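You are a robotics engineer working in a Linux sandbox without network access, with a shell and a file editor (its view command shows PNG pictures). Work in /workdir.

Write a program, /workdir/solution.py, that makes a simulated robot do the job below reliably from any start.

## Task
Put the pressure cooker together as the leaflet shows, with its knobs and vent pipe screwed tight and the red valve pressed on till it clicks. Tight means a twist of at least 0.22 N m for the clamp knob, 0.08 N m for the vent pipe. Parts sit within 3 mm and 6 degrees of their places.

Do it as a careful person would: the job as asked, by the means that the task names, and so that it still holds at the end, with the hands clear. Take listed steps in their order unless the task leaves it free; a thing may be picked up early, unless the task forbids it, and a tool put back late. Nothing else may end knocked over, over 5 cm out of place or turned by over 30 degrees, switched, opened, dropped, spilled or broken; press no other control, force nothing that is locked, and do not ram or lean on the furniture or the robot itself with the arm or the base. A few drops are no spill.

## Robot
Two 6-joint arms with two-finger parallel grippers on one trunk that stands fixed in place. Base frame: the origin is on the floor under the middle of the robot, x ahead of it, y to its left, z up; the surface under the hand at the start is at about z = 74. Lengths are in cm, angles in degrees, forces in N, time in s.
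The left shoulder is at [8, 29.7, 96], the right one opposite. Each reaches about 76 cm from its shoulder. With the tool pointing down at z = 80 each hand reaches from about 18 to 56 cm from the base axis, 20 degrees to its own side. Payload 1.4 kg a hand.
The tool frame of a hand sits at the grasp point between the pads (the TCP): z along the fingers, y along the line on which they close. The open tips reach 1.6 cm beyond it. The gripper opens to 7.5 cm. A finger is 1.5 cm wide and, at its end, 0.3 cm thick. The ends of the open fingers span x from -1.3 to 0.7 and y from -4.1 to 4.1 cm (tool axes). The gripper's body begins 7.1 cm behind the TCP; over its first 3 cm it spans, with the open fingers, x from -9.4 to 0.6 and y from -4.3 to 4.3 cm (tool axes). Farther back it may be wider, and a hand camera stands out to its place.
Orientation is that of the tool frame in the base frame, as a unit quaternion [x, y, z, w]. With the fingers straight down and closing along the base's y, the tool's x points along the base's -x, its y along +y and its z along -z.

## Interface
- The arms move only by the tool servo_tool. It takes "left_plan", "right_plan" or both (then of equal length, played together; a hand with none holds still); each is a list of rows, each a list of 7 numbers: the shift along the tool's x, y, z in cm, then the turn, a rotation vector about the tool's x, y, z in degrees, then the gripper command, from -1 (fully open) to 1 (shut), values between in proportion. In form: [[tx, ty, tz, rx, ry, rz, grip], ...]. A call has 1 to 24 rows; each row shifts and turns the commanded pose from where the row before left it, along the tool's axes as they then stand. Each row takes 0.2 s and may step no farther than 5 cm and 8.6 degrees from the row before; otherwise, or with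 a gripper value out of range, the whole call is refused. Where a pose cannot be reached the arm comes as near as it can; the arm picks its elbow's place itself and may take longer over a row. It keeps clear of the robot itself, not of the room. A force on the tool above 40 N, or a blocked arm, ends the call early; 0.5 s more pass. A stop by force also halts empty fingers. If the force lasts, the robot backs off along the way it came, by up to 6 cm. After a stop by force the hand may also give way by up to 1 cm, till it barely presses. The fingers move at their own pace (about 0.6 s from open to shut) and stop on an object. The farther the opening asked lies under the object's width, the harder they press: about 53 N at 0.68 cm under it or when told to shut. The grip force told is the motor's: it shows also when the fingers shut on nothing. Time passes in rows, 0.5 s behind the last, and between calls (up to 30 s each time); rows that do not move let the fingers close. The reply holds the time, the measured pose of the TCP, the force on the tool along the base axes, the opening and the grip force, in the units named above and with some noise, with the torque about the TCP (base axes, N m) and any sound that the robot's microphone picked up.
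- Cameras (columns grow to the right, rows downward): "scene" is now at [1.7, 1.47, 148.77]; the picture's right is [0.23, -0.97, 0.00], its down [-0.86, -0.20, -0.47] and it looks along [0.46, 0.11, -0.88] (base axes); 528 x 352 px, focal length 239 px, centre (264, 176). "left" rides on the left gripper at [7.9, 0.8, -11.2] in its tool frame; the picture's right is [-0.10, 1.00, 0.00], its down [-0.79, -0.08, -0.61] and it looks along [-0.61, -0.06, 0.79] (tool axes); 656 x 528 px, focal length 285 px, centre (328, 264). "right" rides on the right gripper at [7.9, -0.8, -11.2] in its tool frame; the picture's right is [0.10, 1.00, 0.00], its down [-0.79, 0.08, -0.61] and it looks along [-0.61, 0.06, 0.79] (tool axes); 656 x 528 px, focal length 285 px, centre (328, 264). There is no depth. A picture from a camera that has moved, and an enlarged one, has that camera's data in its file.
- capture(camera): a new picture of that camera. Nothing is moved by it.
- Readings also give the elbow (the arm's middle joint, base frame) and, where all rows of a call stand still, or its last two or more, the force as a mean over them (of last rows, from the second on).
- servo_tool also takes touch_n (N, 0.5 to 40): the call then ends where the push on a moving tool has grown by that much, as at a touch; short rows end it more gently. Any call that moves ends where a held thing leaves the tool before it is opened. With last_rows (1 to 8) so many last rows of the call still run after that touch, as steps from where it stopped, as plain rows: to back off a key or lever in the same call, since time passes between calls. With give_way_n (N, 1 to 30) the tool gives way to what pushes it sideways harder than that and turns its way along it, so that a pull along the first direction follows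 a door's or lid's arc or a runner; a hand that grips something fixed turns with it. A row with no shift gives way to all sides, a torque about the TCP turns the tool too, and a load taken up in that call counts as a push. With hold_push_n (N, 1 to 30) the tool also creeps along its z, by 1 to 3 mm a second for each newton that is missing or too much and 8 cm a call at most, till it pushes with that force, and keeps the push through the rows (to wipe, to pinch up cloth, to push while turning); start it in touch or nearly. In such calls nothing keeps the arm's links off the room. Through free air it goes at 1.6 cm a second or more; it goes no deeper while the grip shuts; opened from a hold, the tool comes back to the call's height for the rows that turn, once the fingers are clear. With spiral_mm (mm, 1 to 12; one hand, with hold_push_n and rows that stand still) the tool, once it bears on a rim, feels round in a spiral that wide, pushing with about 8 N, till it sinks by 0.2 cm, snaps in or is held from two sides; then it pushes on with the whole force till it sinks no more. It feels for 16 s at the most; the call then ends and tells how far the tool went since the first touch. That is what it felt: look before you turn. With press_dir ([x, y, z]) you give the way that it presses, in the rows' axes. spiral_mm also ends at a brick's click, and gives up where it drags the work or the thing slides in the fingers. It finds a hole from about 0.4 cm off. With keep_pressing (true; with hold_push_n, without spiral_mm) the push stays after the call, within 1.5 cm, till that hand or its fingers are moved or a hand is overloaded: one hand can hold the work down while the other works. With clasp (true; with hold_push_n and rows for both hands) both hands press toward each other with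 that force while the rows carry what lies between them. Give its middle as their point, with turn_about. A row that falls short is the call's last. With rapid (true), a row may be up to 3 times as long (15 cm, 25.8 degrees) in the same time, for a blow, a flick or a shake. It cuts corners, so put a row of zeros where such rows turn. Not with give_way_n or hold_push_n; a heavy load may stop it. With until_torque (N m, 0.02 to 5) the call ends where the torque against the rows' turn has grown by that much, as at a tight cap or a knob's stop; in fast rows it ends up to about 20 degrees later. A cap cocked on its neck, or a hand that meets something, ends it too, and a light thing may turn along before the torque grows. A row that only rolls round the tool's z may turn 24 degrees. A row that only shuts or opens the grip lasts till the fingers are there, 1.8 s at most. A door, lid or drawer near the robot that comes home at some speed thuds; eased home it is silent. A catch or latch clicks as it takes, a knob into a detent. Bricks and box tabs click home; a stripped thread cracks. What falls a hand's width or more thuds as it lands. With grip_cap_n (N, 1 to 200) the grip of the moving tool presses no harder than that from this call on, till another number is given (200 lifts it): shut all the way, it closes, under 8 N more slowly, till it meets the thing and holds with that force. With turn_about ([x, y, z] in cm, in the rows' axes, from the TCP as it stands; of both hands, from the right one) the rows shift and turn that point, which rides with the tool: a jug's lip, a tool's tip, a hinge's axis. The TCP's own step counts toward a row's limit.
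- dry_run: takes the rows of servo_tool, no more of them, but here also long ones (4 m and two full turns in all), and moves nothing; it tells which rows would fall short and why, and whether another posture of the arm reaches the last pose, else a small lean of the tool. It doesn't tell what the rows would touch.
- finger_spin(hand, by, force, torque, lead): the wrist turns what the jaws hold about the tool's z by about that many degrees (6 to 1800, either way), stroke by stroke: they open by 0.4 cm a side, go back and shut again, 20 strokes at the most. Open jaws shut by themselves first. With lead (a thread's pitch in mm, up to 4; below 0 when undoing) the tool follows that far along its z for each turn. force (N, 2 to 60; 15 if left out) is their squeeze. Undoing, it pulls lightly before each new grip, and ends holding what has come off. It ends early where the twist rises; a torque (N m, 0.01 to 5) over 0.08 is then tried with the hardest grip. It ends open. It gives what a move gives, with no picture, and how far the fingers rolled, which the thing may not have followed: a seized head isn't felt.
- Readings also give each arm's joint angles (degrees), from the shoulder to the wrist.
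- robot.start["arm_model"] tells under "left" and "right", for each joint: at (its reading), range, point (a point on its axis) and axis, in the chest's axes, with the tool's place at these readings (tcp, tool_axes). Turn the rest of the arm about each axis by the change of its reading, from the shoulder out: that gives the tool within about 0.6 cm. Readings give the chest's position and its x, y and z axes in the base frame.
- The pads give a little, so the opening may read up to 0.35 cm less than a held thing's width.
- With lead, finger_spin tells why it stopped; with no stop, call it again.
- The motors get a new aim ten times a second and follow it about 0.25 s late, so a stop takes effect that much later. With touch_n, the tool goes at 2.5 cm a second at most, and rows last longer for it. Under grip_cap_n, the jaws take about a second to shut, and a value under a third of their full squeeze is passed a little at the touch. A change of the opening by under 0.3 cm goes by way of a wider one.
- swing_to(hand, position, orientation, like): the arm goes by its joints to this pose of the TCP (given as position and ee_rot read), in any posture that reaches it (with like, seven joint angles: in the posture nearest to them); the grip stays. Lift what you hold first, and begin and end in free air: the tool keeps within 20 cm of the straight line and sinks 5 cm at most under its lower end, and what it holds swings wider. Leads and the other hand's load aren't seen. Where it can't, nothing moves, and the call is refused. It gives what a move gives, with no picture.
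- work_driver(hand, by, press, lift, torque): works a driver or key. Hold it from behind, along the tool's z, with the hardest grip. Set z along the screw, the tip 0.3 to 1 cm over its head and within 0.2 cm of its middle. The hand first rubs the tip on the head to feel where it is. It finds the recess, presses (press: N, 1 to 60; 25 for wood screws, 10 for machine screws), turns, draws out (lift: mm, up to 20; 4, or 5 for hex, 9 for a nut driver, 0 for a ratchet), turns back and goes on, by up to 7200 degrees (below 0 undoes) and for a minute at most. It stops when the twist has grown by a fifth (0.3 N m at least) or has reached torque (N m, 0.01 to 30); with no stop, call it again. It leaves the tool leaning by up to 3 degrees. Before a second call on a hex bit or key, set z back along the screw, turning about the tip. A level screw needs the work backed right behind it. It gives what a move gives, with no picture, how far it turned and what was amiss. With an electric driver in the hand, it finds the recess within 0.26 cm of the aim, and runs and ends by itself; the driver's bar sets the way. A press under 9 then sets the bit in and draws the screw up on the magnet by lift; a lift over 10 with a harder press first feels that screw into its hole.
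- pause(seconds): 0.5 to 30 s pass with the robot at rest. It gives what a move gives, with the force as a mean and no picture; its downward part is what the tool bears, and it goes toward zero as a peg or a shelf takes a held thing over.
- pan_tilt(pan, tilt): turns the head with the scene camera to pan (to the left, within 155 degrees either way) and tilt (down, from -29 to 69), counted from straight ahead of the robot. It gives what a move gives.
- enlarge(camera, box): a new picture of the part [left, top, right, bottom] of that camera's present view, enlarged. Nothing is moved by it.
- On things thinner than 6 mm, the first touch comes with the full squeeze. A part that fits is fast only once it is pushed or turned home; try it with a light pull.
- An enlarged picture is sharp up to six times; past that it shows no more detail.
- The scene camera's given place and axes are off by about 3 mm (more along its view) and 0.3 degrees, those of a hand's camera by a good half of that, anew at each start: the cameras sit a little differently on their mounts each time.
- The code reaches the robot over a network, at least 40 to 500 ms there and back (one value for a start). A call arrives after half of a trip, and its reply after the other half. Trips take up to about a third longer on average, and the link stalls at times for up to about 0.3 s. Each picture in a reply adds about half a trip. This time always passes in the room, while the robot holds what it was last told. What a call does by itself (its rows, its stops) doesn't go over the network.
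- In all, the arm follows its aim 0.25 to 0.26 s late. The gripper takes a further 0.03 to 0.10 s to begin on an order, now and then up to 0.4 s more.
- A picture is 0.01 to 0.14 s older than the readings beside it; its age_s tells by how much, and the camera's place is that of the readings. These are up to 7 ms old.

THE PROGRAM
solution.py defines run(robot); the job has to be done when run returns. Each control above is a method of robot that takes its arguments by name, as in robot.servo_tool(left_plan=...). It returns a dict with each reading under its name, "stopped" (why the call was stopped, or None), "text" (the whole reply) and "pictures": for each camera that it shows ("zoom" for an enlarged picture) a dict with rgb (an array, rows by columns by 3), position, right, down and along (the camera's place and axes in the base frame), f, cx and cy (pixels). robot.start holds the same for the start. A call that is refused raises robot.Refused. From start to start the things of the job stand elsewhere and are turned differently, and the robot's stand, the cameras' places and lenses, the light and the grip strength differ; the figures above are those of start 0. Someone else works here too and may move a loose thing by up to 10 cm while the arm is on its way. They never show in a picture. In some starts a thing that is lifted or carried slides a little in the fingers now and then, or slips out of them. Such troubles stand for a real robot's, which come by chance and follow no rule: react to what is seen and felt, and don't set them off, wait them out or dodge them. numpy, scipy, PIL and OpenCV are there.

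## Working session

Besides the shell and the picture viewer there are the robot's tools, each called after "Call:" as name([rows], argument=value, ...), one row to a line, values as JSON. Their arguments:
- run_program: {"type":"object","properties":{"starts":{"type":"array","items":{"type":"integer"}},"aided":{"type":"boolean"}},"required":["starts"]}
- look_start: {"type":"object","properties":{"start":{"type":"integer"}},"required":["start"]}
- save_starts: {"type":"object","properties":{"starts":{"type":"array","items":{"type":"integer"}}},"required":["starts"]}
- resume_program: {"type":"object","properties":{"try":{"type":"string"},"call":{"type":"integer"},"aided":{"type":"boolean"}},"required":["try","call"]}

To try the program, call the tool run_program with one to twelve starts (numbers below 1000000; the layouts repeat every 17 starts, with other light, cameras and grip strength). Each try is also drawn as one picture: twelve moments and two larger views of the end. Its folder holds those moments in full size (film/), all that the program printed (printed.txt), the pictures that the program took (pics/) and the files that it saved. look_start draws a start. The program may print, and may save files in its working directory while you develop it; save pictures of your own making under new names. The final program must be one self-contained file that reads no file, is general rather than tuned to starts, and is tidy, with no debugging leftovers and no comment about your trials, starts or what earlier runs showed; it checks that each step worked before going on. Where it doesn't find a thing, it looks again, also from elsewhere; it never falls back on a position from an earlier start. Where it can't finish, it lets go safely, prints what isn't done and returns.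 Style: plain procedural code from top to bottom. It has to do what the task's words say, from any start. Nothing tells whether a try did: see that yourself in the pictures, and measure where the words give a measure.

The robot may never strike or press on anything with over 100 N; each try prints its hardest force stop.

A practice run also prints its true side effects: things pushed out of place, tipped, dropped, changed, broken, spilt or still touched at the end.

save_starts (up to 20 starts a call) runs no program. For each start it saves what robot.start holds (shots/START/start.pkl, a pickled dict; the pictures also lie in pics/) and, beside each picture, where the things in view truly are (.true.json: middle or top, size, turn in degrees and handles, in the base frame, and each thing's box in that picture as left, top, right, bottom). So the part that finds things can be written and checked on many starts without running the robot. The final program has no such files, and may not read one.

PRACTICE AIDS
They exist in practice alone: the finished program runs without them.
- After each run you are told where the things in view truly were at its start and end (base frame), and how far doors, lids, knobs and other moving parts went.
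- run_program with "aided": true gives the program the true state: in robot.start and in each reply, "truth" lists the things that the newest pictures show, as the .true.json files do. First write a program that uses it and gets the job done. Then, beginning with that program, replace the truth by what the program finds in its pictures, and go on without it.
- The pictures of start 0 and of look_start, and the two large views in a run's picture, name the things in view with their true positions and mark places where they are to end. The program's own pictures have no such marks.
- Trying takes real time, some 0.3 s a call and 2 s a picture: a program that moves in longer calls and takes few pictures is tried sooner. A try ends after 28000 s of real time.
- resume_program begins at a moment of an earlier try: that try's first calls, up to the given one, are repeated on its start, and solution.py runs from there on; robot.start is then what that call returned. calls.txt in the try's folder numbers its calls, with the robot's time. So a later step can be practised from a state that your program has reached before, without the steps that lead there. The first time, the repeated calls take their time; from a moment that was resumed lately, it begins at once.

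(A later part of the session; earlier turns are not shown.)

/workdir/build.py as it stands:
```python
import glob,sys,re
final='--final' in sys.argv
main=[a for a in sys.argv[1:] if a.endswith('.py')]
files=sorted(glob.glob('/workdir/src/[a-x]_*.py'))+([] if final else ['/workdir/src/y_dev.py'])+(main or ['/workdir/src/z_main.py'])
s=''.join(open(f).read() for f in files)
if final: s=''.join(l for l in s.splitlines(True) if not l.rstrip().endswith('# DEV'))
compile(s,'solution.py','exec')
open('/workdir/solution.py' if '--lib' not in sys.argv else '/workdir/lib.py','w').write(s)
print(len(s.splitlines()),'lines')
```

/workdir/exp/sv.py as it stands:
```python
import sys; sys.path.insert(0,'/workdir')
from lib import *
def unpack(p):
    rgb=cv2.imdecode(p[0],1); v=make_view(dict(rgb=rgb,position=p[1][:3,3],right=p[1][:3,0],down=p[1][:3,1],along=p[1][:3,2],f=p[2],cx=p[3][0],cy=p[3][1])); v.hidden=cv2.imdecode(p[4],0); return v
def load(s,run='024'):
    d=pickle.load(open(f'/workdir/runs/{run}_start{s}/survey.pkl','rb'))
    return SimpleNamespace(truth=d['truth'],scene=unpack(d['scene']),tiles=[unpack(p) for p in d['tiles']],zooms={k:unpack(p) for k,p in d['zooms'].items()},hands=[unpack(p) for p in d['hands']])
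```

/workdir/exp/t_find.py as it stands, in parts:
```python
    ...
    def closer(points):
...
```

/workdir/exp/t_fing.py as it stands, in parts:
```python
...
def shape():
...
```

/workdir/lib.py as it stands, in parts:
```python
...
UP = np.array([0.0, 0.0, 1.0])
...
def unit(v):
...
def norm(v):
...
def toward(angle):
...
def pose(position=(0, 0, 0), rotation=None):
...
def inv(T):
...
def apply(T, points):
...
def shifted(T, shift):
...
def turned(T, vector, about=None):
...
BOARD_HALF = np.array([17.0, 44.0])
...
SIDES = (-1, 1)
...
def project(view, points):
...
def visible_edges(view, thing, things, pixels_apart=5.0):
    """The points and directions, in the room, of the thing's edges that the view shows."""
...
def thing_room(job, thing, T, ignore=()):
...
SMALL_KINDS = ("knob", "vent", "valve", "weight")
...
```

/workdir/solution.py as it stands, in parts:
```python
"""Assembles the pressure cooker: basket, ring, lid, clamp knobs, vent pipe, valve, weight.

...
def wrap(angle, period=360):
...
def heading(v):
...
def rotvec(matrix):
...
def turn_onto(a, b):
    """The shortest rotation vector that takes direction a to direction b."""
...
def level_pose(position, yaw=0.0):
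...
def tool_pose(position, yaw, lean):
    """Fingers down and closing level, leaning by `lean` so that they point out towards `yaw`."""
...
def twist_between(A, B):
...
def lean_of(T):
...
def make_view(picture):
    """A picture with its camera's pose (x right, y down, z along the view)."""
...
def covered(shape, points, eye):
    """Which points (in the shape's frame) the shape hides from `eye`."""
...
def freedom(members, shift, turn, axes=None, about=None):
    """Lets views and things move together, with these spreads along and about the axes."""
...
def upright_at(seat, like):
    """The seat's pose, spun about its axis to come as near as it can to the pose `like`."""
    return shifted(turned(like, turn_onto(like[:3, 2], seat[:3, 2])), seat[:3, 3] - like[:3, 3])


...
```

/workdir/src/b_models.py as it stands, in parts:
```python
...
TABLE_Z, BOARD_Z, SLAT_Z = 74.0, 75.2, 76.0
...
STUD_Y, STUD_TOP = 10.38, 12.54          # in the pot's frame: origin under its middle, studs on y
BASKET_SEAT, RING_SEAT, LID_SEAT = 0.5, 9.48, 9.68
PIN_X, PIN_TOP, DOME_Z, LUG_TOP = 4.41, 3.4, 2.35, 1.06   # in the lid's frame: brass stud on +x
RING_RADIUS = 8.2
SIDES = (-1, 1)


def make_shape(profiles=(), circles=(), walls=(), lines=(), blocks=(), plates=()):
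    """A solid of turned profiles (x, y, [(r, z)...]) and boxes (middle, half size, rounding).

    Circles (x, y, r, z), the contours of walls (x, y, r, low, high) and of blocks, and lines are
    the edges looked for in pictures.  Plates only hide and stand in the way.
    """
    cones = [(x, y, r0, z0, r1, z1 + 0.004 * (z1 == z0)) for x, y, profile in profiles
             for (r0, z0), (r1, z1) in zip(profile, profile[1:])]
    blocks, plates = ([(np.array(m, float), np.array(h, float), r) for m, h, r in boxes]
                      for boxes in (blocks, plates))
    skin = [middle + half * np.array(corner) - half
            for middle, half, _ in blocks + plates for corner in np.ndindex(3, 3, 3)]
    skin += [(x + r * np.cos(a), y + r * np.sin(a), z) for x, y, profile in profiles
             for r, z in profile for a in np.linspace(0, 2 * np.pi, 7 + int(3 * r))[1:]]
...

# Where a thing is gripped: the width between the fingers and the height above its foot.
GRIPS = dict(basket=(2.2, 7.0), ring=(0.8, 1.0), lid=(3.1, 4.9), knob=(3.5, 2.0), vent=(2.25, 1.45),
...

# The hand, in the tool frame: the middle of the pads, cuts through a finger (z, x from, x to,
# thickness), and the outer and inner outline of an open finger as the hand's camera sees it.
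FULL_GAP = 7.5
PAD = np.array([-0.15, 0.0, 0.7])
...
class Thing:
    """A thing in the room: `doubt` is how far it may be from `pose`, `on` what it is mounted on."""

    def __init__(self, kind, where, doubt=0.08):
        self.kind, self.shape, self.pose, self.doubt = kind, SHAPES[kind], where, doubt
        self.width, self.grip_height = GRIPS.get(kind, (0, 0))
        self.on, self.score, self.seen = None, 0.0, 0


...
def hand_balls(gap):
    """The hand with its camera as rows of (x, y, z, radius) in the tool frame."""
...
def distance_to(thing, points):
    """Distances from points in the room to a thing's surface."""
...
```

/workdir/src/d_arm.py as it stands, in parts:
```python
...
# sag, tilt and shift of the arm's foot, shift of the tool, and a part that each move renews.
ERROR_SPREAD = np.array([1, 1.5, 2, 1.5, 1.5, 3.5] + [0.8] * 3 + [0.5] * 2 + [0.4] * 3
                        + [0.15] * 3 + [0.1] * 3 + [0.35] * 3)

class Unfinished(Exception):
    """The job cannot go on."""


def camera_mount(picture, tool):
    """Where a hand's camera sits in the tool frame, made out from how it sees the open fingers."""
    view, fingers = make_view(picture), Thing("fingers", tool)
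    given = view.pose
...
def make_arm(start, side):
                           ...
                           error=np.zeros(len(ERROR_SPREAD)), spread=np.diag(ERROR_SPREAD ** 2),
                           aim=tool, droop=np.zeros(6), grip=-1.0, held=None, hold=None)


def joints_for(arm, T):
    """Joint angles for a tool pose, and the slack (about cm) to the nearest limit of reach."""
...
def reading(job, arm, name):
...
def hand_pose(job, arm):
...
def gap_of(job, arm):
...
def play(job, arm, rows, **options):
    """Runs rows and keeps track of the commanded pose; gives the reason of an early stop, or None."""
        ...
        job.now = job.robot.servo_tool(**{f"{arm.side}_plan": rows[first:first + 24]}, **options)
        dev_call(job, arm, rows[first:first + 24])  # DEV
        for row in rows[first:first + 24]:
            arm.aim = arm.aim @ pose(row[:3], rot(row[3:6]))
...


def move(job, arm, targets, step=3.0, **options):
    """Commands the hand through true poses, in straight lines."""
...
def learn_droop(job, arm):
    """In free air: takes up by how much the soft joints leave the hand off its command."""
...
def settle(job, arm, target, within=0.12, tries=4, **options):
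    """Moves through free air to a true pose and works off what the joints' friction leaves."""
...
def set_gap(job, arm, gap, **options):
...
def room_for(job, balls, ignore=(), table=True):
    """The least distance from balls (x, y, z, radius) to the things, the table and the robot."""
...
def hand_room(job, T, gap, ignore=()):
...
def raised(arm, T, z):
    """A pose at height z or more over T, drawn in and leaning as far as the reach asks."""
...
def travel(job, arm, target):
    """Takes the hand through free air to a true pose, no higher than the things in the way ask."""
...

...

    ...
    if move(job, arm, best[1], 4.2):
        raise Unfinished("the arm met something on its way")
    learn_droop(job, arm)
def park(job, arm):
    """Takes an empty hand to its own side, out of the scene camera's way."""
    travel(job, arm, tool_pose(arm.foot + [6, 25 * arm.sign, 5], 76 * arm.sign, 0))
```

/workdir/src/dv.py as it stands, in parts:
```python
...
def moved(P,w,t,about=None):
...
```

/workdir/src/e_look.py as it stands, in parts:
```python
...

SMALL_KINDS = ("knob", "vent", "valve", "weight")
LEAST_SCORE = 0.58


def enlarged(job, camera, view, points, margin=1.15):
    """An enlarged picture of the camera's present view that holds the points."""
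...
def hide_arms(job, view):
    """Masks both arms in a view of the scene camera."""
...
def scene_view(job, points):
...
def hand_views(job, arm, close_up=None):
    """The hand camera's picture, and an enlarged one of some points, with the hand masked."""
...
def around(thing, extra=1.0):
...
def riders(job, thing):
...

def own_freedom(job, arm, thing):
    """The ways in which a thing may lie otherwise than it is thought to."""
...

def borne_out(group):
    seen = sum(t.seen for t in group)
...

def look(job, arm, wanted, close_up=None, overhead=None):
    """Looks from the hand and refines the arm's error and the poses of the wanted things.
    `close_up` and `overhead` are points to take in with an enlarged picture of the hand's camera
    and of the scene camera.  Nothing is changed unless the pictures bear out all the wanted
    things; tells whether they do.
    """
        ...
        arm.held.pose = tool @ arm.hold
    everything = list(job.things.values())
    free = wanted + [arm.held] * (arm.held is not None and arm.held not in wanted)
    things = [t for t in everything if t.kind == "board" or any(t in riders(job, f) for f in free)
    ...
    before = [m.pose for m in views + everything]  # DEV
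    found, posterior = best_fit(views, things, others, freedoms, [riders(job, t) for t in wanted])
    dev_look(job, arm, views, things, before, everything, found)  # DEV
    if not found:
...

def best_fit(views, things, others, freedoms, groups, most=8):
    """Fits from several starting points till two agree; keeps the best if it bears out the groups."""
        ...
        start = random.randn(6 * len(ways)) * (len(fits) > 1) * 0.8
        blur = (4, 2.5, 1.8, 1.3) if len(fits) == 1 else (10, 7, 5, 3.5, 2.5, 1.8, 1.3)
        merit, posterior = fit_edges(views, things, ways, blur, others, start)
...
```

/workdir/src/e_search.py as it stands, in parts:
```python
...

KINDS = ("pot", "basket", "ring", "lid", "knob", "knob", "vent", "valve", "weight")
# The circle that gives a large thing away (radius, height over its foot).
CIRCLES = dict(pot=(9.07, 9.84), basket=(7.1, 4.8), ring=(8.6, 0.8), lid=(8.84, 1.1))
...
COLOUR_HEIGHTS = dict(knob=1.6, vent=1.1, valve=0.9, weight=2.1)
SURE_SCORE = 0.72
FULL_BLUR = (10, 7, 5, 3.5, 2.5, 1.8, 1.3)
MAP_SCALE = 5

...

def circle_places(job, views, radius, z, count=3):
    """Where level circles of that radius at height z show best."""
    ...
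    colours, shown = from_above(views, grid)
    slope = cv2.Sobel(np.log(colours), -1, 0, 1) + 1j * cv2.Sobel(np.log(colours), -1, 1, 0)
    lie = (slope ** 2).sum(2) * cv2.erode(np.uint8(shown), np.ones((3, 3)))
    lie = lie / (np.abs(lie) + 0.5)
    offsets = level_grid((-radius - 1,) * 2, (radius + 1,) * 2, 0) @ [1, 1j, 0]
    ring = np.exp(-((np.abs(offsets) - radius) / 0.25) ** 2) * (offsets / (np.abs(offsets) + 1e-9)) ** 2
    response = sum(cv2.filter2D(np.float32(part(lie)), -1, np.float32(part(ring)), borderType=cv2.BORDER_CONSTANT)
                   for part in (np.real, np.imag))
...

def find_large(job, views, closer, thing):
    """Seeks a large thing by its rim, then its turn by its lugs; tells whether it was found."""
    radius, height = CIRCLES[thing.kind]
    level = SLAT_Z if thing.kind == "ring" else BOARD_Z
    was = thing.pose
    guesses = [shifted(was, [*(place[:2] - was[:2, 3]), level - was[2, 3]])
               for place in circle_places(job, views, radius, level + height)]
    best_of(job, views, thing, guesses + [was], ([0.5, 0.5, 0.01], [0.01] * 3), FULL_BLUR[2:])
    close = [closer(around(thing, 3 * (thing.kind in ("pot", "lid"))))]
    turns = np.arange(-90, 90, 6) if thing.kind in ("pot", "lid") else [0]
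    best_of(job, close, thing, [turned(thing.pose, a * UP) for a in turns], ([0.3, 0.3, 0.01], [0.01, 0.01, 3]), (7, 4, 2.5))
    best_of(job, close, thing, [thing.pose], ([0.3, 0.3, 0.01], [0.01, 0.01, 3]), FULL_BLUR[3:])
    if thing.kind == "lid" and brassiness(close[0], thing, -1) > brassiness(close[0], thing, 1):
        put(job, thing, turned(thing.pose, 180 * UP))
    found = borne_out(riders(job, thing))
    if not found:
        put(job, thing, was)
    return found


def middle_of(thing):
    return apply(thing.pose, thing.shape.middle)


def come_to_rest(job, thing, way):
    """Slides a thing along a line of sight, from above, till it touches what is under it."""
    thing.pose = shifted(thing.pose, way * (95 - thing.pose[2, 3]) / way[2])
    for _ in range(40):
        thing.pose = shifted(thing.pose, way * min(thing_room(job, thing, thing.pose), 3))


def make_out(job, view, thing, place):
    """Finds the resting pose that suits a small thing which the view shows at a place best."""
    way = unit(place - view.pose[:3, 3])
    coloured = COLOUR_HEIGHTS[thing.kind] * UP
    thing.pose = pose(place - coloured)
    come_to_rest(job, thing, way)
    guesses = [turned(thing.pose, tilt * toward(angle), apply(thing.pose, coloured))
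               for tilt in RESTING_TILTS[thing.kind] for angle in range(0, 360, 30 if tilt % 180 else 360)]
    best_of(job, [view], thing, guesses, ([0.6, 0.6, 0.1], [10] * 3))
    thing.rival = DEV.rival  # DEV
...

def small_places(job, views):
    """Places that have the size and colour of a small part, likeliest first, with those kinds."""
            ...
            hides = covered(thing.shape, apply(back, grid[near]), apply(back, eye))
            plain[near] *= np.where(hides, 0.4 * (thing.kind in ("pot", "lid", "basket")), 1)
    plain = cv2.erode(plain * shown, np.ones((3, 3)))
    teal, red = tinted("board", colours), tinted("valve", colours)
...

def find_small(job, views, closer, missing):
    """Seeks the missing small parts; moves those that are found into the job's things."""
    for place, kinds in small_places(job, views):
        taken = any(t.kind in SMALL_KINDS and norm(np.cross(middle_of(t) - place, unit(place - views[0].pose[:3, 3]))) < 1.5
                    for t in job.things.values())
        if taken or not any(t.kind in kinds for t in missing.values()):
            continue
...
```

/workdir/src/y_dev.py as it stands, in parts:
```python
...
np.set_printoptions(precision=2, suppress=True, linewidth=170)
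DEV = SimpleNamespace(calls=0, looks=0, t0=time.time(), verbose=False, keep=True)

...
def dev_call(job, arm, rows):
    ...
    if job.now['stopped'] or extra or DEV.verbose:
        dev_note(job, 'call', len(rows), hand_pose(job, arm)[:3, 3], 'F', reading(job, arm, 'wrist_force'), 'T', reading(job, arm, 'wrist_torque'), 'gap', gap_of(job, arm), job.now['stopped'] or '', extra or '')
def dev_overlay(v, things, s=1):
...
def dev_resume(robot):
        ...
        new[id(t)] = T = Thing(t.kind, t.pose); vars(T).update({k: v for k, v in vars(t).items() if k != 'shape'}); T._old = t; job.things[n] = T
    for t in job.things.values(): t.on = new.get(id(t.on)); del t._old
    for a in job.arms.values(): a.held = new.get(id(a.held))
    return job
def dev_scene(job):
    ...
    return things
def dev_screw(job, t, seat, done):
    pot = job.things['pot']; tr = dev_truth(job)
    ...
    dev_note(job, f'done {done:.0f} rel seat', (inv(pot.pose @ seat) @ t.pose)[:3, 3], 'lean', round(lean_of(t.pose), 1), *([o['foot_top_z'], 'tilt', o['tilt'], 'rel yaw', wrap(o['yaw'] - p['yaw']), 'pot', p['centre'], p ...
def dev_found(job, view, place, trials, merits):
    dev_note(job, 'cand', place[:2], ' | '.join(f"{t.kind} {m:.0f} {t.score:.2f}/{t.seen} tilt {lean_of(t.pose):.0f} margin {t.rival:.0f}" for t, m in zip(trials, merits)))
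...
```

```bash
cd /workdir && python3 - <<'EOF'
p='/workdir/src/e_search.py'; s=open(p).read()
s=s.replace('''def circle_places(job''','''def edge_field(colours):
    """For each pixel a complex number: an edge's strength (under 1) at twice its normal's angle."""
    slope = cv2.Sobel(np.log(colours), -1, 0, 1) + 1j * cv2.Sobel(np.log(colours), -1, 1, 0)
    field = (slope ** 2).sum(2)
    return field / (np.abs(field) + 0.5)


def circle_places(job''')
s=s.replace('''    slope = cv2.Sobel(np.log(colours), -1, 0, 1) + 1j * cv2.Sobel(np.log(colours), -1, 1, 0)
    lie = (slope ** 2).sum(2) * cv2.erode(np.uint8(shown), np.ones((3, 3)))
    lie = lie / (np.abs(lie) + 0.5)
''','''    field = edge_field(colours) * cv2.erode(np.uint8(shown), np.ones((3, 3)))
''').replace("np.float32(part(lie))","np.float32(part(field))")
a=s.index("def come_to_rest"); b=s.index("def small_places")
s=s[:a]+'''def over_board(job, point, inset=0.0):
    return np.all(np.abs(apply(inv(job.things["board"].pose), point)[:2]) < BOARD_HALF - inset)


def come_to_rest(job, thing, way):
    """Slides a thing along a line of sight, from above, till it lies on what is under it."""
    thing.pose = shifted(thing.pose, way * (95 - thing.pose[2, 3]) / way[2])
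    beside = [t for t in job.things.values() if t.kind in SMALL_KINDS]
    for _ in range(40):
        below = [] if over_board(job, middle_of(thing)) else [job.things["board"]]
        thing.pose = shifted(thing.pose, way * min(thing_room(job, thing, thing.pose, beside + below), 3))


def slid_onto_edges(view, field, thing, reach):
    """The thing's pose, shifted across the view by up to `reach` cm to where its edges show best."""
    points, ways = visible_edges(view, thing, [thing])
    pixels = project(view, points)
    along = unit(project(view, points + 0.01 * ways) - pixels) @ [1j, 1]
    scale = view.f / apply(inv(view.pose), middle_of(thing))[2]
    steps = np.linspace(-reach, reach, 41) * scale
    shifts = np.dstack(np.meshgrid(steps, steps)).reshape(-1, 1, 2)
    column, row = np.moveaxis(np.clip(pixels + shifts, 0, view.size - 1).astype(int), -1, 0)
    best = shifts[np.argmin((field[row, column] @ np.conj(along ** 2)).real), 0]
    return shifted(thing.pose, view.pose[:3, :2] @ best / scale)


def make_out(job, view, thing, place):
    """Finds the resting pose that best suits a small thing which the view shows at a place."""
    coloured, field = COLOUR_HEIGHTS[thing.kind] * UP, edge_field(view.smooth)
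    thing.pose = pose(place - coloured)
    come_to_rest(job, thing, unit(place - view.pose[:3, 3]))
    upright, guesses = thing.pose, []
    for tilt in RESTING_TILTS[thing.kind]:
        for angle in range(0, 360, 20 if tilt % 180 else 360):
            thing.pose = turned(upright, tilt * toward(angle), apply(upright, coloured))
            guesses.append(slid_onto_edges(view, field, thing, 1.3))
    best_of(job, [view], thing, guesses, ([0.3, 0.3, 0.05], [10] * 3), FULL_BLUR[3:])
    thing.rival = DEV.rival  # DEV
    come_to_rest(job, thing, unit(middle_of(thing) - view.pose[:3, 3]))
    return best_of(job, [view], thing, [thing.pose], ([0.3, 0.3, 0.05], [5] * 3), FULL_BLUR[4:])


def off_sight(eye, places, point):
    """How far the lines of sight to the places pass from a point."""
    return np.linalg.norm(np.cross(unit(places - eye), point - eye), axis=-1)


'''+s[b:]
s=s.replace('''            plain[near] *= np.where(hides, 0.4 * (thing.kind in ("pot", "lid", "basket")), 1)
''','''            plain[near] *= np.where(hides, 0.4 * (thing.kind in BLACK_PARTS), 1)
        for *point, radius in BLACK_PARTS.get(thing.kind, ()):
            plain *= off_sight(eye, grid, apply(thing.pose, point)) > radius
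''')
s=s.replace('''        taken = any(t.kind in SMALL_KINDS and norm(np.cross(middle_of(t) - place, unit(place - views[0].pose[:3, 3]))) < 1.5
                    for t in job.things.values())
''','''        taken = any(off_sight(views[0].pose[:3, 3], place, middle_of(t)) < 1.5
                    for t in job.things.values() if t.kind in SMALL_KINDS)
''')
s=s.replace('''SURE_SCORE = 0.72
''','''# Handles (x, y, z, radius) that are not to be taken for small parts.
BLACK_PARTS = dict(pot=[(0, s * 10.6, 6.2, 3.3) for s in SIDES], lid=[(0, 0, 4.3, 2.3)], basket=[(0, 0, 6.8, 1.8)])
SURE_SCORE = 0.72
''')
open(p,'w').write(s)
EOF
python3 build.py --lib && (python3 exp/t_find.py 0 1 2 3 4 5 > /tmp/a.txt & python3 exp/t_find.py 6 7 8 9 10 11 > /tmp/b.txt; wait; cat /tmp/a.txt /tmp/b.txt | sed 's/\[0 0s\] //' | awk '/^cand/ {if ($0 ~ /margin [0-5]( |$)/ && $0 !~ /margin ([6-9]|[0-9][0-9])/) print; next} /^==/ {print $1,$2,$NF; next} {sub(/.*lid \[[^]]*\] yaw -?[0-9]+/,""); print}' | cut -c1-250)
```

```text
1525 lines
== 0 3.8
cand [27.68 61.45] knob 6 0.68/24 tilt 50 margin 2 | weight 5 0.57/43 tilt 96 margin 2
 knob [ 0.2  0.  -0. ] tilt 0/0 knob [ 0.2 -0.  -0. ] tilt 1/0 valve [0.2 0.  0. ] tilt 1/0 vent [ 0.1 -0.  -0. ] tilt 1/0 weight [ 0.1 -0.  -0. ] tilt 90/90  [] 8.8
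== 1 3.6
cand [47.58 30.79] knob 23 0.84/58 tilt 11 margin 3 | weight 6 0.55/64 tilt 177 margin 0
 knob [0.3 0.  0. ] tilt 11/11 valve [ 0.2  0.1 -0.1] tilt 1/0 vent [ 0.1 -0.1 -0. ] tilt 1/0 weight [ 0.2 -0.1  0. ] tilt 0/0 knob [0.5 0.3 0.1] tilt 27/12  [] 6.7
== 2 4.3
 valve [ 0.3 -0.2  0. ] tilt 0/0 knob [ 0.4 -0.1 -0. ] tilt 0/0 knob [ 0.3 -0.1 -0. ] tilt 0/0 vent [ 0.3 -0.2 -0. ] tilt 2/0 weight [ 0.4 -0.1  0. ] tilt 0/0  [] 7.4
== 3 3.7
 valve [ 0.2 -0.3 -0.1] tilt 1/0 knob [ 0.2 -0.3 -0. ] tilt 1/0 knob [ 0.3 -0.4 -0. ] tilt 1/0 vent [ 0.2 -0.4 -0. ] tilt 0/0 weight [ 0.2 -0.3  0. ] tilt 1/0  [] 6.5
== 4 4.0
cand [ 48.18 -45.33] vent 3 0.56/28 tilt 85 margin 1
 valve [-0.4 -0.5 -0. ] tilt 1/0 knob [-0.4 -0.5 -0. ] tilt 1/0 knob [-0.4 -0.5 -0. ] tilt 1/0 weight [-0.4 -0.5  0.1] tilt 1/0 vent [-0.4 -0.4 -0. ] tilt 1/0  [] 7.4
== 5 3.6
 knob [ 0.2 -0.2 -0. ] tilt 1/0 valve [ 0.3 -0.2  0. ] tilt 0/0 vent [ 0.3 -0.2 -0. ] tilt 1/0 weight [ 0.3 -0.2  0. ] tilt 0/0 knob [ 0.2 -0.2 -0.1] tilt 12/12  [] 7.4
== 6 3.8
 valve [0.1 0.7 0.1] tilt 1/0 knob [ 0.1  0.8 -0. ] tilt 1/0 vent [ 0.1  0.7 -0. ] tilt 1/0 knob [0.1 0.7 0.1] tilt 51/51 weight [0.2 0.6 0. ] tilt 1/0  [] 7.2
== 7 4.1
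cand [43.44 35.18] valve 21 0.79/61 tilt 0 margin 5
 knob [-0.3  0.3 -0.1] tilt 12/12 knob [-0.3  0.2 -0. ] tilt 1/0 valve [-0.3  0.3  0. ] tilt 0/0 vent [-0.3  0.2 -0. ] tilt 1/0 weight [-0.3  0.2  0.1] tilt 1/0  [] 7.1
== 8 4.2
 knob [ 0.2 -0.4 -0. ] tilt 0/0 knob [ 0.1 -0.4 -0. ] tilt 0/0 valve [ 0.1 -0.4  0. ] tilt 1/0 vent [ 0.1 -0.3 -0. ] tilt 1/0 weight [ 0.1 -0.3  0. ] tilt 0/0  [] 7.3
== 9 3.8
 valve [ 0.1  0.2 -0.1] tilt 0/0 knob [ 0.3  0.2 -0. ] tilt 0/0 vent [ 0.2  0.2 -0. ] tilt 1/0 weight [0.2 0.1 0.1] tilt 1/0 knob [ 0.2  0.2 -0.1] tilt 11/12  [] 8.2
== 10 3.7
 knob [ 0.6  0.1 -0. ] tilt 1/0 valve [ 0.7  0.  -0.1] tilt 0/0 knob [0.6 0.1 0.1] tilt 50/50 weight [ 0.6  0.1 -0. ] tilt 90/89 vent [ 0.7  0.  -0. ] tilt 1/0  [] 7.1
== 11 3.6
 knob [ 0.3 -0.3 -0. ] tilt 179/180 knob [ 0.3 -0.2 -0. ] tilt 1/0 valve [ 0.2 -0.3 -0. ] tilt 1/0 vent [ 0.1 -0.3 -0. ] tilt 0/0 weight [ 0.2 -0.4  0.1] tilt 1/0  [] 6.7
```

```bash
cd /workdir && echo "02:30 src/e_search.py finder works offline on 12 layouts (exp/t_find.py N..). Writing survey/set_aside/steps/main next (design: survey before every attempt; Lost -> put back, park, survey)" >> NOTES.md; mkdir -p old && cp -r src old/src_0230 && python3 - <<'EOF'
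p='/workdir/src/b_models.py'; s=open(p).read()
a=s.index("# Where a thing is gripped"); b=s.index("# The hand, in the tool frame")
s=s[:a]+'''# Where a thing is gripped: the width between the fingers, the height over its foot, and how far
# out along the fingers that point lies.  Small parts are turned over with a grip at their middle.
GRIPS = dict(basket=(2.2, 7.0, 0.7), ring=(0.8, 1.0, 0.7), lid=(3.1, 4.9, 0.7), knob=(3.5, 2.0, 0.7),
             vent=(2.25, 1.45, 0.7), valve=(1.8, 1.4, 0.7), weight=(2.75, 1.9, 0.7))
MIDDLE_GRIPS = dict(knob=(3.5, 1.66, 0.9), vent=(2.25, 0.95, 1.1), valve=(1.8, 0.95, 1.1), weight=(2.75, 1.45, 0.9))
PIPE_GRIP = (0.7, 3.1, 0.7)
SMALL_KINDS = tuple(MIDDLE_GRIPS)

'''+s[b:]
s=s.replace('''        self.width, self.grip_height = GRIPS.get(kind, (0, 0))
        self.on, self.score, self.seen = None, 0.0, 0
''','''        self.width, self.grip_height, self.grip_depth = GRIPS.get(kind, (0, 0, 0))
        self.on, self.found, self.score, self.seen, self.wound = None, False, 0.0, 0, 0.0
''')
s=s.replace('''`doubt` is how far it may be from `pose`, `on` what it is mounted on."""''','''`doubt` is how far it may be from `pose`, `on` what it is mounted on,
    `wound` by how many degrees it has been screwed down."""''')
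open(p,'w').write(s)

p='/workdir/src/d_arm.py'; s=open(p).read()
s=s.replace("[0.5] * 2 + [0.4] * 3","[0.5] * 2 + [0.55] * 3")
s=s.replace('''class Unfinished(Exception):
    """The job cannot go on."""
''','''class Unfinished(Exception):
    """The job cannot go on."""


class Upset(Exception):
    """Something is not as it was thought to be; it is worth another look and another try."""
''')
s=s.replace("grip=-1.0, held=None, hold=None)","grip=-1.0, held=None, hold=None, taken_at=None)")
s=s.replace('''        dev_call(job, arm, rows[first:first + 24])  # DEV
''','''        job.heard += [line for line in job.now["text"].splitlines() if line.startswith("heard")]
        dev_call(job, arm, rows[first:first + 24])  # DEV
''')
s=s.replace('''        raise Unfinished("the arm met something on its way")''','''        raise Upset(f"the {arm.side} arm was stopped on its way: {job.now['stopped']}")''')
s=s.replace('''    travel(job, arm, tool_pose(arm.foot + [6, 25 * arm.sign, 5], 76 * arm.sign, 0))''','''    aside = tool_pose(arm.foot + [6, 25 * arm.sign, 5], 76 * arm.sign, 0)
    if norm(hand_pose(job, arm)[:3, 3] - aside[:3, 3]) > 4:
        travel(job, arm, aside)''')
open(p,'w').write(s)

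p='/workdir/src/e_look.py'; s=open(p).read()
s=s.replace('''SMALL_KINDS = ("knob", "vent", "valve", "weight")
LEAST_SCORE = 0.58
''','''LEAST_SCORE = 0.58
FULL_BLUR = (10, 7, 5, 3.5, 2.5, 1.8, 1.3)
''')
a=s.index("def own_freedom"); b=s.index("def borne_out")
s=s[:a]+'''def middle_of(thing):
    return apply(thing.pose, thing.shape.middle)


def own_freedom(job, arm, thing):
    """The ways in which a thing may lie otherwise than it is thought to."""
    if thing is arm.held:
        tool = thing.pose @ inv(arm.hold)
        swivel = np.array([10, 15, 10] if thing.kind == "ring" else [4, 15, 4])
        return freedom([thing], np.array([1, 0.3, 1]) * thing.doubt + 0.02, swivel * thing.doubt + 0.2,
                       tool, apply(tool, PAD))
    if thing.kind in SMALL_KINDS:
        rise, turns = 0.6, (12, 12, 12)
    else:
        rise, turns = (0.05, (0, 0, 5)) if thing.kind == "pot" else (0.6, (4, 4, 5))
    return freedom(riders(job, thing), np.array([1, 1, rise]) * thing.doubt, np.array(turns) * thing.doubt,
                   about=middle_of(thing))


'''+s[b:]
s=s.replace("def look(job, arm, wanted, close_up=None, overhead=None):","def look(job, arm, wanted, close_up=None, overhead=None, also=()):")
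s=s.replace('''    and of the scene camera.  Nothing is changed unless the pictures bear out all the wanted
    things; tells whether they do.''','''    and of the scene camera; `also` are further things to refine.  Nothing is changed unless the
    pictures bear out all the wanted things; tells whether they do.''')
s=s.replace("free = wanted + [arm.held] * (arm.held is not None and arm.held not in wanted)","free = [*wanted, *also] + [arm.held] * (arm.held is not None and arm.held not in wanted)")
s=s.replace("    everything = list(job.things.values())\n","    everything = [t for t in job.things.values() if t.found]\n")
s=s.replace('''[riders(job, t) for t in wanted])
    dev_look''','''[riders(job, t) for t in wanted] or [things])
    dev_look''')
s=s.replace("groups, most=8):","groups, most=12):")
s=s.replace("(4, 2.5, 1.8, 1.3) if len(fits) == 1 else (10, 7, 5, 3.5, 2.5, 1.8, 1.3)","FULL_BLUR[3:] if len(fits) == 1 else (14,) * (len(fits) > 5) + FULL_BLUR")
open(p,'w').write(s)

p='/workdir/src/e_search.py'; s=open(p).read()
s=s.replace('''KINDS = ("pot", "basket", "ring", "lid", "knob", "knob", "vent", "valve", "weight")
''','''PARTS = {"pot": "pot", "basket": "basket", "ring": "ring", "lid": "lid", "left knob": "knob",
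         "right knob": "knob", "vent pipe": "vent", "valve": "valve", "weight": "weight"}
NOWHERE = pose()
''')
s=s.replace("FULL_BLUR = (10, 7, 5, 3.5, 2.5, 1.8, 1.3)\n","")
s=s.replace('''def middle_of(thing):
    return apply(thing.pose, thing.shape.middle)


''','')
a=s.index("def find_large"); b=s.index("def over_board")
s=s[:a]+'''def find_large(job, views, closer, thing):
    """Seeks a large thing by its rim, then its turn by its lugs; tells whether it was found."""
    radius, height = CIRCLES[thing.kind]
    was, pot = thing.pose, job.things["pot"]
    guesses = [level_pose([*place[:2], level], heading(was[:3, 0]))
               for level in (BOARD_Z, SLAT_Z)[:1 + (thing.kind == "ring")]
               for place in circle_places(job, views, radius, level + height)]
    loose = thing is not pot
    if loose and pot.found:
        guesses.append(pot.pose @ SEATS[thing.kind][1])
    spreads = ([0.4, 0.4, 0.01 + 0.2 * loose], [0.01 + 2 * loose] * 2 + [3])
    best_of(job, views, thing, guesses, spreads, FULL_BLUR[2:])
    lugged = thing.kind in ("pot", "lid")
    close = [closer(around(thing, 1 + 2 * lugged))]
    if lugged:
        best_of(job, close, thing, [turned(thing.pose, a * UP) for a in range(-90, 90, 6)], spreads, (7, 4, 2.5))
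    best_of(job, close, thing, [thing.pose], spreads, FULL_BLUR[3:])
    if thing.kind == "lid" and brassiness(close[0], thing, -1) > brassiness(close[0], thing, 1):
        put(job, thing, thing.pose @ level_pose((0, 0, 0), 180))
    found = borne_out(riders(job, thing))
    if not found:
        put(job, thing, was)
    return found


'''+s[b:]
s=s.replace('''    return np.all(np.abs(apply(inv(job.things["board"].pose), point)[:2]) < BOARD_HALF - inset)''','''    return np.all(np.abs(apply(inv(job.things["board"].pose), point)[..., :2]) < BOARD_HALF - inset, axis=-1)''')
a=s.index("def find_small")
s=s[:a]+'''def find_small(job, views, closer):
    """Seeks the small parts that are missing."""
    parts = [t for t in job.things.values() if t.kind in SMALL_KINDS]
    for place, kinds in small_places(job, views):
        missing = {t.kind: t for t in parts if not t.found and t.kind in kinds}
        if not missing or any(off_sight(views[0].pose[:3, 3], place, middle_of(t)) < 1.5 for t in parts):
            continue
        view = closer(np.array([place - 4, place + 4]))
        trials = [Thing(kind, pose()) for kind in kinds]
        merits = [make_out(job, view, trial, place) for trial in trials]
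        best = trials[np.argmax(merits)]
        dev_found(job, view, place, trials, merits)  # DEV
        if best.kind in missing and best.score > SURE_SCORE and max(merits) > 10:
            missing[best.kind].pose, missing[best.kind].found = best.pose, True


def seek(job, views, closer):
    """Seeks all that is missing in the views; `closer` gives an enlarged view of some points."""
    for thing in job.things.values():
        if not thing.found and thing.kind in CIRCLES:
            thing.found = find_large(job, views, closer, thing)
    if not all(t.found for t in job.things.values() if t.kind in SMALL_KINDS):
        find_small(job, views, closer)


def still_there(job, views, thing):
    """Whether the views show a thing about where it is thought to be."""
    was, small = thing.pose, thing.kind in SMALL_KINDS
    best_of(job, views, thing, [was], ([0.3, 0.3, 0.03], [1 + 4 * small] * 2 + [3]), FULL_BLUR[2:])
    there = borne_out(riders(job, thing)) and (thing.score > SURE_SCORE or not small)
    change = twist_between(was, thing.pose)
    if not there or (norm(change[:3]) < 0.5 and (small or abs(change[5]) < 0.03)):
        put(job, thing, was)
    return there


def viewpoints(arm):
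    """Poses from which a hand's camera overlooks the table."""
    return [tool_pose([x, y * arm.sign, 102], yaw * arm.sign, lean)
            for x, y, yaw, lean in ((42, 22, -30, 25), (40, 42, 15, 15), (50, 14, -50, 25), (34, 8, -30, 5))]


def survey(job, needed):
    """Checks all loose things from above, and seeks the needed ones from the hands if that fails."""
    for arm in job.arms.values():
        park(job, arm)
    middle = job.things["board"].pose[:3, 3]
    views = [scene_view(job, middle + np.array([(x, centre + y, z) for x, z in ((-22, 0), (17, 4)) for y in (-20, 20)]))
             for centre in (-29, 10, 49)]
    for thing in job.things.values():
        if thing.on is None and thing.kind != "board":
            thing.found = thing.found and still_there(job, views, thing)
            if not thing.found and thing.kind in SMALL_KINDS:
                thing.pose = NOWHERE
    seek(job, views, lambda points: scene_view(job, points))
    for arm in job.arms.values():
        for viewpoint in viewpoints(arm):
            if not all(thing.found for thing in needed):
                travel(job, arm, viewpoint)
                look(job, arm, [])
                own = hand_views(job, arm)
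                seek(job, own, lambda points: enlarged(job, arm.side, own[0], points))
        park(job, arm)
    dev_survey(job, views)  # DEV
    return views


def get_bearings(job):
    """Finds the board and the parts, and sets the cameras and the arms right by them."""
    for arm in job.arms.values():
        park(job, arm)
    for pan, tilt in ((0, 56), (20, 50), (-20, 50), (0, 42)):
        job.now = job.robot.pan_tilt(pan=pan, tilt=tilt)
        job.scene = make_view(job.robot.capture(camera="scene")["pictures"]["scene"])
        dev_count(job); dev_count(job)  # DEV
        hide_arms(job, job.scene)
        board = find_board(job.scene)
        if board:
            break
    else:
        raise Unfinished("the board is not to be seen")
    board.found = True
    job.things = {"board": board, **{name: Thing(kind, NOWHERE) for name, kind in PARTS.items()}}
    views = survey(job, [])
    true_up([job.scene, *views], [t for t in job.things.values() if t.found])
    for arm in job.arms.values():
        for viewpoint in viewpoints(arm):
            travel(job, arm, viewpoint)
            if look(job, arm, []):
                break
        park(job, arm)
'''
open(p,'w').write(s)

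p='/workdir/src/b_models.py'; s=open(p).read()
s=s.replace('''SIDES = (-1, 1)

''','''SIDES = (-1, 1)

# For each part: what it is mounted on, its seat in that thing's frame, the height over the seat at
# which it clears what it goes over, and the height at which it comes to rest when it is let go.
SEATS = {
    "basket": ("pot", pose(BASKET_SEAT * UP), 9.4, 0),
    "ring": ("pot", pose(RING_SEAT * UP), 0.5, 0),
    "lid": ("pot", pose(LID_SEAT * UP), 2.35, 0),
    "left knob": ("pot", pose([0, STUD_Y, LID_SEAT + LUG_TOP]), 1.8, 0.7),
    "right knob": ("pot", pose([0, -STUD_Y, LID_SEAT + LUG_TOP]), 1.8, 0.7),
    "vent pipe": ("lid", pose([PIN_X, 0, DOME_Z + 0.05]), 1.1, 0.33),
    "valve": ("lid", pose([-PIN_X, 0, DOME_Z]), 1.0, 0),
    "weight": ("vent pipe", pose(2.3 * UP), 1.62, 0),
}

''',1)
open(p,'w').write(s)
EOF
cat > src/f_hand.py <<'EOF'


# ---------------------------------------------------------------- gripping

SPINS = np.arange(-180, 180, 7.5)
LEANS = np.arange(0, 46, 5.0)


def use_grip(thing, grip):
    thing.width, thing.grip_height, thing.grip_depth = grip


def grip_on(thing, spin, lean):
    """The tool's pose in a thing's own frame, with a pad on either side of where it is held."""
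    T = tool_pose((0, 0, 0), spin, lean)
    point = thing.grip_height * UP - (RING_RADIUS * T[:3, 1] if thing.kind == "ring" else 0)
    return shifted(T, point - T[:3, :3] @ [PAD[0], 0, thing.grip_depth])


def opening_for(thing, spare=0.7):
    return min(FULL_GAP, thing.width + 2 * spare)


def ease_of(job, arm, T, gap, ignore, rise=4.0):
    """How well a tool pose and the way down to it suit the arm, up to 1; below 0 they do not."""
    slack = min(joints_for(arm, shifted(T, z * UP))[1] for z in (0, rise)) - 0.6
    if slack < 0:
        return slack - 1
    balls = hand_balls(gap)
    balls = np.c_[apply(T, balls[:, :3]), balls[:, 3]]
    bulk, fingers = balls[balls[:, 3] > 0], balls[balls[:, 3] == 0]
    board = job.things["board"]
    beside = room_for(job, np.vstack([fingers + [0, 0, z, 0] for z in (0, 1.2, 2.5)]),
                      [*ignore, board], table=False)
    below = min(distance_to(board, fingers[:, :3]).min(), fingers[:, 2].min() - TABLE_Z)
    margins = np.array([0.4 * slack, room_for(job, bulk, ignore) - 0.6, beside - 0.3, 4 * below - 0.4])
    return margins.min() if margins.min() < 0 else np.minimum(margins, 1).prod()


def hidden_share(job, thing, where, eye):
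    """How much of a small thing at `where` the other things hide from the eye."""
    if thing.kind not in SMALL_KINDS:
        return 0.0
    middle = apply(where, thing.shape.middle)
    across = unit(np.cross(eye - middle, UP))
    points = np.array([middle + z * UP + s * across for z in (-0.6, 0.4) for s in (-0.7, 0, 0.7)])
    hidden = np.zeros(len(points), bool)
    for other in job.things.values():
        if other is not thing and norm(other.pose[:3, 3] - middle) < other.shape.size + 8:
            back = inv(other.pose)
            hidden |= covered(other.shape, apply(back, points), apply(back, eye))
    return hidden.mean()


def ease_table(job, arm, thing, where, spare=0.7, leans=LEANS, rise=4.0):
    """The ease of each grip (spin by lean) on a thing that lies at `where`; 0 where it won't do."""
    table = np.zeros((len(SPINS), len(leans)))
    for i, j in np.ndindex(table.shape):
        T = where @ grip_on(thing, SPINS[i], leans[j])
        if T[2, 2] < -0.6 and abs(T[2, 1]) < 0.15:
            table[i, j] = max(0, ease_of(job, arm, T, opening_for(thing, spare), [thing], rise))
        if table[i, j] > 0:
            aside = abs(wrap(spin_of(T) - heading(where[:3, 3] - arm.foot)))
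            table[i, j] *= 1 - 0.002 * aside - 0.006 * abs(180 - lean_of(T) - 15) - abs(T[2, 1])
            table[i, j] *= 1 - 0.8 * hidden_share(job, thing, where, apply(T, arm.camera[:3, 3]))
    return table


def spin_of(T):
    return wrap(heading(T[:3, 1]) - 90)


def holds(job, arm, thing):
    return abs(gap_of(job, arm) - thing.width + 0.1) < 0.4


def rise(job, arm, height):
    here = hand_pose(job, arm)
    return move(job, arm, [raised(arm, here, here[2, 3] + height)], 1.5)


def let_go(job, arm, spare=0.5):
    """Opens the fingers a little and lifts them clear."""
    arm.held = None
    set_gap(job, arm, min(FULL_GAP, gap_of(job, arm) + 2 * spare))
    rise(job, arm, 4)
    learn_droop(job, arm)


def close_up_of(thing, extra=1.0):
    return around(thing, extra) if thing.kind in SMALL_KINDS else None


def look_before_picking(job, arm, thing):
    """Sees the thing, and makes sure that the loose things round it have not been moved."""
    near = [t for t in job.things.values() if t is not thing and t.found and t.on is None and t.kind != "board"
            and norm(t.pose[:3, 3] - thing.pose[:3, 3]) < 10 + t.shape.size + thing.shape.size]
    for other in near:
        other.doubt = 0.25
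    thing.doubt = 0.6
    if not look(job, arm, [thing], close_up_of(thing), also=near):
        raise Upset(f"the {thing.kind} is not where it was")
    for other in near:
        if other.seen > 20 and other.score < 0.45 and other not in job.doubted:
            job.doubted.append(other)
            raise Upset(f"the {other.kind} is not where it was")


def pick(job, arm, thing, grip):
    """Takes a thing with the given grip and lifts it clear."""
    set_gap(job, arm, opening_for(thing))
    travel(job, arm, raised(arm, thing.pose @ grip, (thing.pose @ grip)[2, 3] + 5))
    look_before_picking(job, arm, thing)
    if ease_of(job, arm, thing.pose @ grip, opening_for(thing), [thing]) < -0.25:
        raise Upset(f"there is no room for that grip on the {thing.kind}")
    for height in (2.5 + (thing.kind == "vent"), 0):
        if settle(job, arm, shifted(thing.pose @ grip, height * UP), touch_n=12):
            raise Upset(f"the fingers met something by the {thing.kind}")
        thing.doubt = 0.3
        if not look(job, arm, [thing], close_up_of(thing)):
            raise Upset(f"the {thing.kind} is not where it was")
    if norm(hand_pose(job, arm)[:3, 3] - (thing.pose @ grip)[:3, 3]) > 0.2:
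        settle(job, arm, thing.pose @ grip, within=0.15, touch_n=12)
    dev_report(job, [thing.kind])  # DEV
    arm.taken_at = hand_pose(job, arm)
    set_gap(job, arm, 0)
    arm.held, arm.hold, thing.on = thing, inv(arm.taken_at) @ thing.pose, None
    arm.hold[1, 3] = inv(grip)[1, 3]
    if thing.kind == "ring":
        arm.hold = inv(shifted(grip, (inv(arm.hold) - grip)[2, 3] * UP))
    rise(job, arm, 3)
    learn_droop(job, arm)
    dev_note(job, "picked", thing.kind, "gap", gap_of(job, arm))  # DEV
    check_hold(job, arm)


def check_hold(job, arm):
    """Makes sure that the thing is still in the fingers, and sees how it lies there."""
    thing = arm.held
    for doubt in (0.2, 0.7):
        thing.doubt = doubt
        if holds(job, arm, thing) and look(job, arm, [thing], close_up_of(thing)):
            dev_note(job, "hold", inv(arm.hold)[:3, 3], "lean", round(180 - lean_of(inv(arm.hold)), 1))  # DEV
            return
    raise Upset(f"the {thing.kind} has slipped")


def set_down(job, arm, T, level=BOARD_Z):
    """Lowers the held thing with the hand over T till it meets that level, and lets go."""
    def landing():
        return shifted(T, (level - apply(T @ arm.hold, arm.held.shape.skin)[:, 2].min()) * UP)

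    travel(job, arm, shifted(landing(), 2.5 * UP))
    arm.held.doubt = 0.3
    look(job, arm, [], close_up_of(arm.held))
    settle(job, arm, shifted(landing(), 1.2 * UP), 0.2, touch_n=8)
    move(job, arm, [shifted(landing(), -0.25 * UP)], 0.4, touch_n=6)
    let_go(job, arm, 0.7)


def free_hands(job):
    """Puts back whatever a hand still holds, lets go, and takes the hands up out of the way."""
    for arm in job.arms.values():
        thing = arm.held
        if thing and gap_of(job, arm) > 0.3:
            rise(job, arm, 2)
            travel(job, arm, shifted(arm.taken_at, 2.5 * UP))
            move(job, arm, [arm.taken_at], 0.4, touch_n=6)
        elif thing:
            thing.found = False
        if thing or hand_pose(job, arm)[2, 3] < 96:
            let_go(job, arm, 0.5 * (arm.grip > 0.99))


# ---------------------------------------------------------------- moving things aside

def arms_for(job, *places):
    """The arms that may reach all these places, the nearest first."""
    spans = {side: max(norm((place - arm.foot)[:2]) for place in places) for side, arm in job.arms.items()}
    return [job.arms[side] for side in sorted(spans, key=spans.get) if spans[side] < 72]


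def free_spots(job, arm, thing, count=3):
    """Places on the board, clear of the other things and of the pot's way, the handiest first."""
    board, pot = job.things["board"].pose[:3, 3], job.things["pot"]
    grid = level_grid(board[:2] - BOARD_HALF, board[:2] + BOARD_HALF, BOARD_Z)[::5, ::5]
    points = grid.reshape(-1, 3) + UP
    others = [t for t in job.things.values() if t is not thing and t.kind != "board"]
    room = np.min([distance_to(t, points) - 2 * (t.kind in SMALL_KINDS) for t in others], axis=0)
    for T in pot_way(job, job.pot_goal):
        room = np.minimum(room, distance_to(Thing("pot", T), points + 5 * UP) - 3)
    room = np.minimum(room, np.linalg.norm(points - pot.pose[:3, 3], axis=1) - 12)
    spans = [np.linalg.norm((points - a.foot)[:, :2], axis=1) for a in (arm, job.arms["left"])]
    worth = 30 + np.minimum(room, 5) - sum(0.3 * np.maximum(np.abs(span - 36) - 8, 0) for span in spans)
    worth *= (room > 1) & (spans[0] < 58) & over_board(job, points, 3.5)
    return [spot for height, spot in peaks(worth.reshape(grid.shape[:2]), grid, count, 5) if height > 0]


def plan_standing_up(job, arm, thing):
    """The best way for an arm to move a small part to a free spot and as near upright as it can.

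    Gives its worth, the grip, and the tool's pose at the spot; or None.
    """
    tilted = lean_of(thing.pose) > 20
    own_leans = np.arange(-180, 180, 5.0) if tilted else LEANS
    leans = np.arange(-45, 46, 5.0) if tilted else LEANS
    here = ease_table(job, arm, thing, thing.pose, leans=own_leans)
    askew = np.abs(wrap(own_leans[:, None] - leans))
    best = None
    for spot in free_spots(job, arm, thing) if here.any() else []:
        there = ease_table(job, arm, thing, pose(spot), leans=leans)
        ease = np.outer(here.max(0), there.max(0))
        worth = np.where(ease > 0, ease ** 0.25 - 0.02 * np.maximum(askew - 10 * tilted, 0) * (5 - 4 * tilted), -99)
        i, j = np.unravel_index(worth.argmax(), worth.shape)
        if ease[i, j] > 0 and (best is None or worth[i, j] > best[0] + 0.1):
            best = (worth[i, j], grip_on(thing, SPINS[here[:, i].argmax()], own_leans[i]),
                    pose(spot) @ grip_on(thing, SPINS[there[:, j].argmax()], leans[j]))
        if best and best[0] > 0.6:
            break
    return best


def plan_shifting(job, arm, thing):
    """The same for a large thing, which is to come nearer and, if it is the lid, in line with the pot."""
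    here = ease_table(job, arm, thing, thing.pose)
    start, yaw = thing.pose[:3, 3], heading(thing.pose[:3, 0])
    error = wrap(heading(job.things["pot"].pose[:3, 0]) - yaw) * (thing.kind == "lid")
    shifts = level_grid((-12, -12), (12.1, 12.1), BOARD_Z - start[2])[::15, ::15].reshape(-1, 3)
    spots = [spot for spot in start + shifts if over_board(job, spot, 8)] if here.any() else []
    options = sorted((abs(wrap(error - turn)) + 3 * max(norm((spot - arm.foot)[:2]) - 44, 0), turn, *spot)
                     for spot in spots for turn in SPINS if abs(turn) <= 120)
    tables = {}
    for cost, turn, *spot in options:
        where = level_pose(spot, yaw + turn)
        if min(thing_room(job, thing, shifted(where, z * UP), [job.things["board"]]) for z in (0, 1.5)) < 1.15:
            continue
        if tuple(spot) not in tables:
            tables[tuple(spot)] = ease_table(job, arm, thing, level_pose(spot, yaw))
        ease = here * np.roll(tables[tuple(spot)], -round(turn / 7.5), axis=0)
        i, j = np.unravel_index(ease.argmax(), ease.shape)
        if ease[i, j] > min(0.1, 0.3 * here.max()):
            grip = grip_on(thing, SPINS[i], LEANS[j])
            return -cost, grip, where @ grip
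        if len(tables) > 5:
            break
    return None


def set_aside(job, thing):
    """Moves a thing to where it is easier to take up, and stands it up; tells whether it could."""
    small = thing.kind in SMALL_KINDS
    if small:
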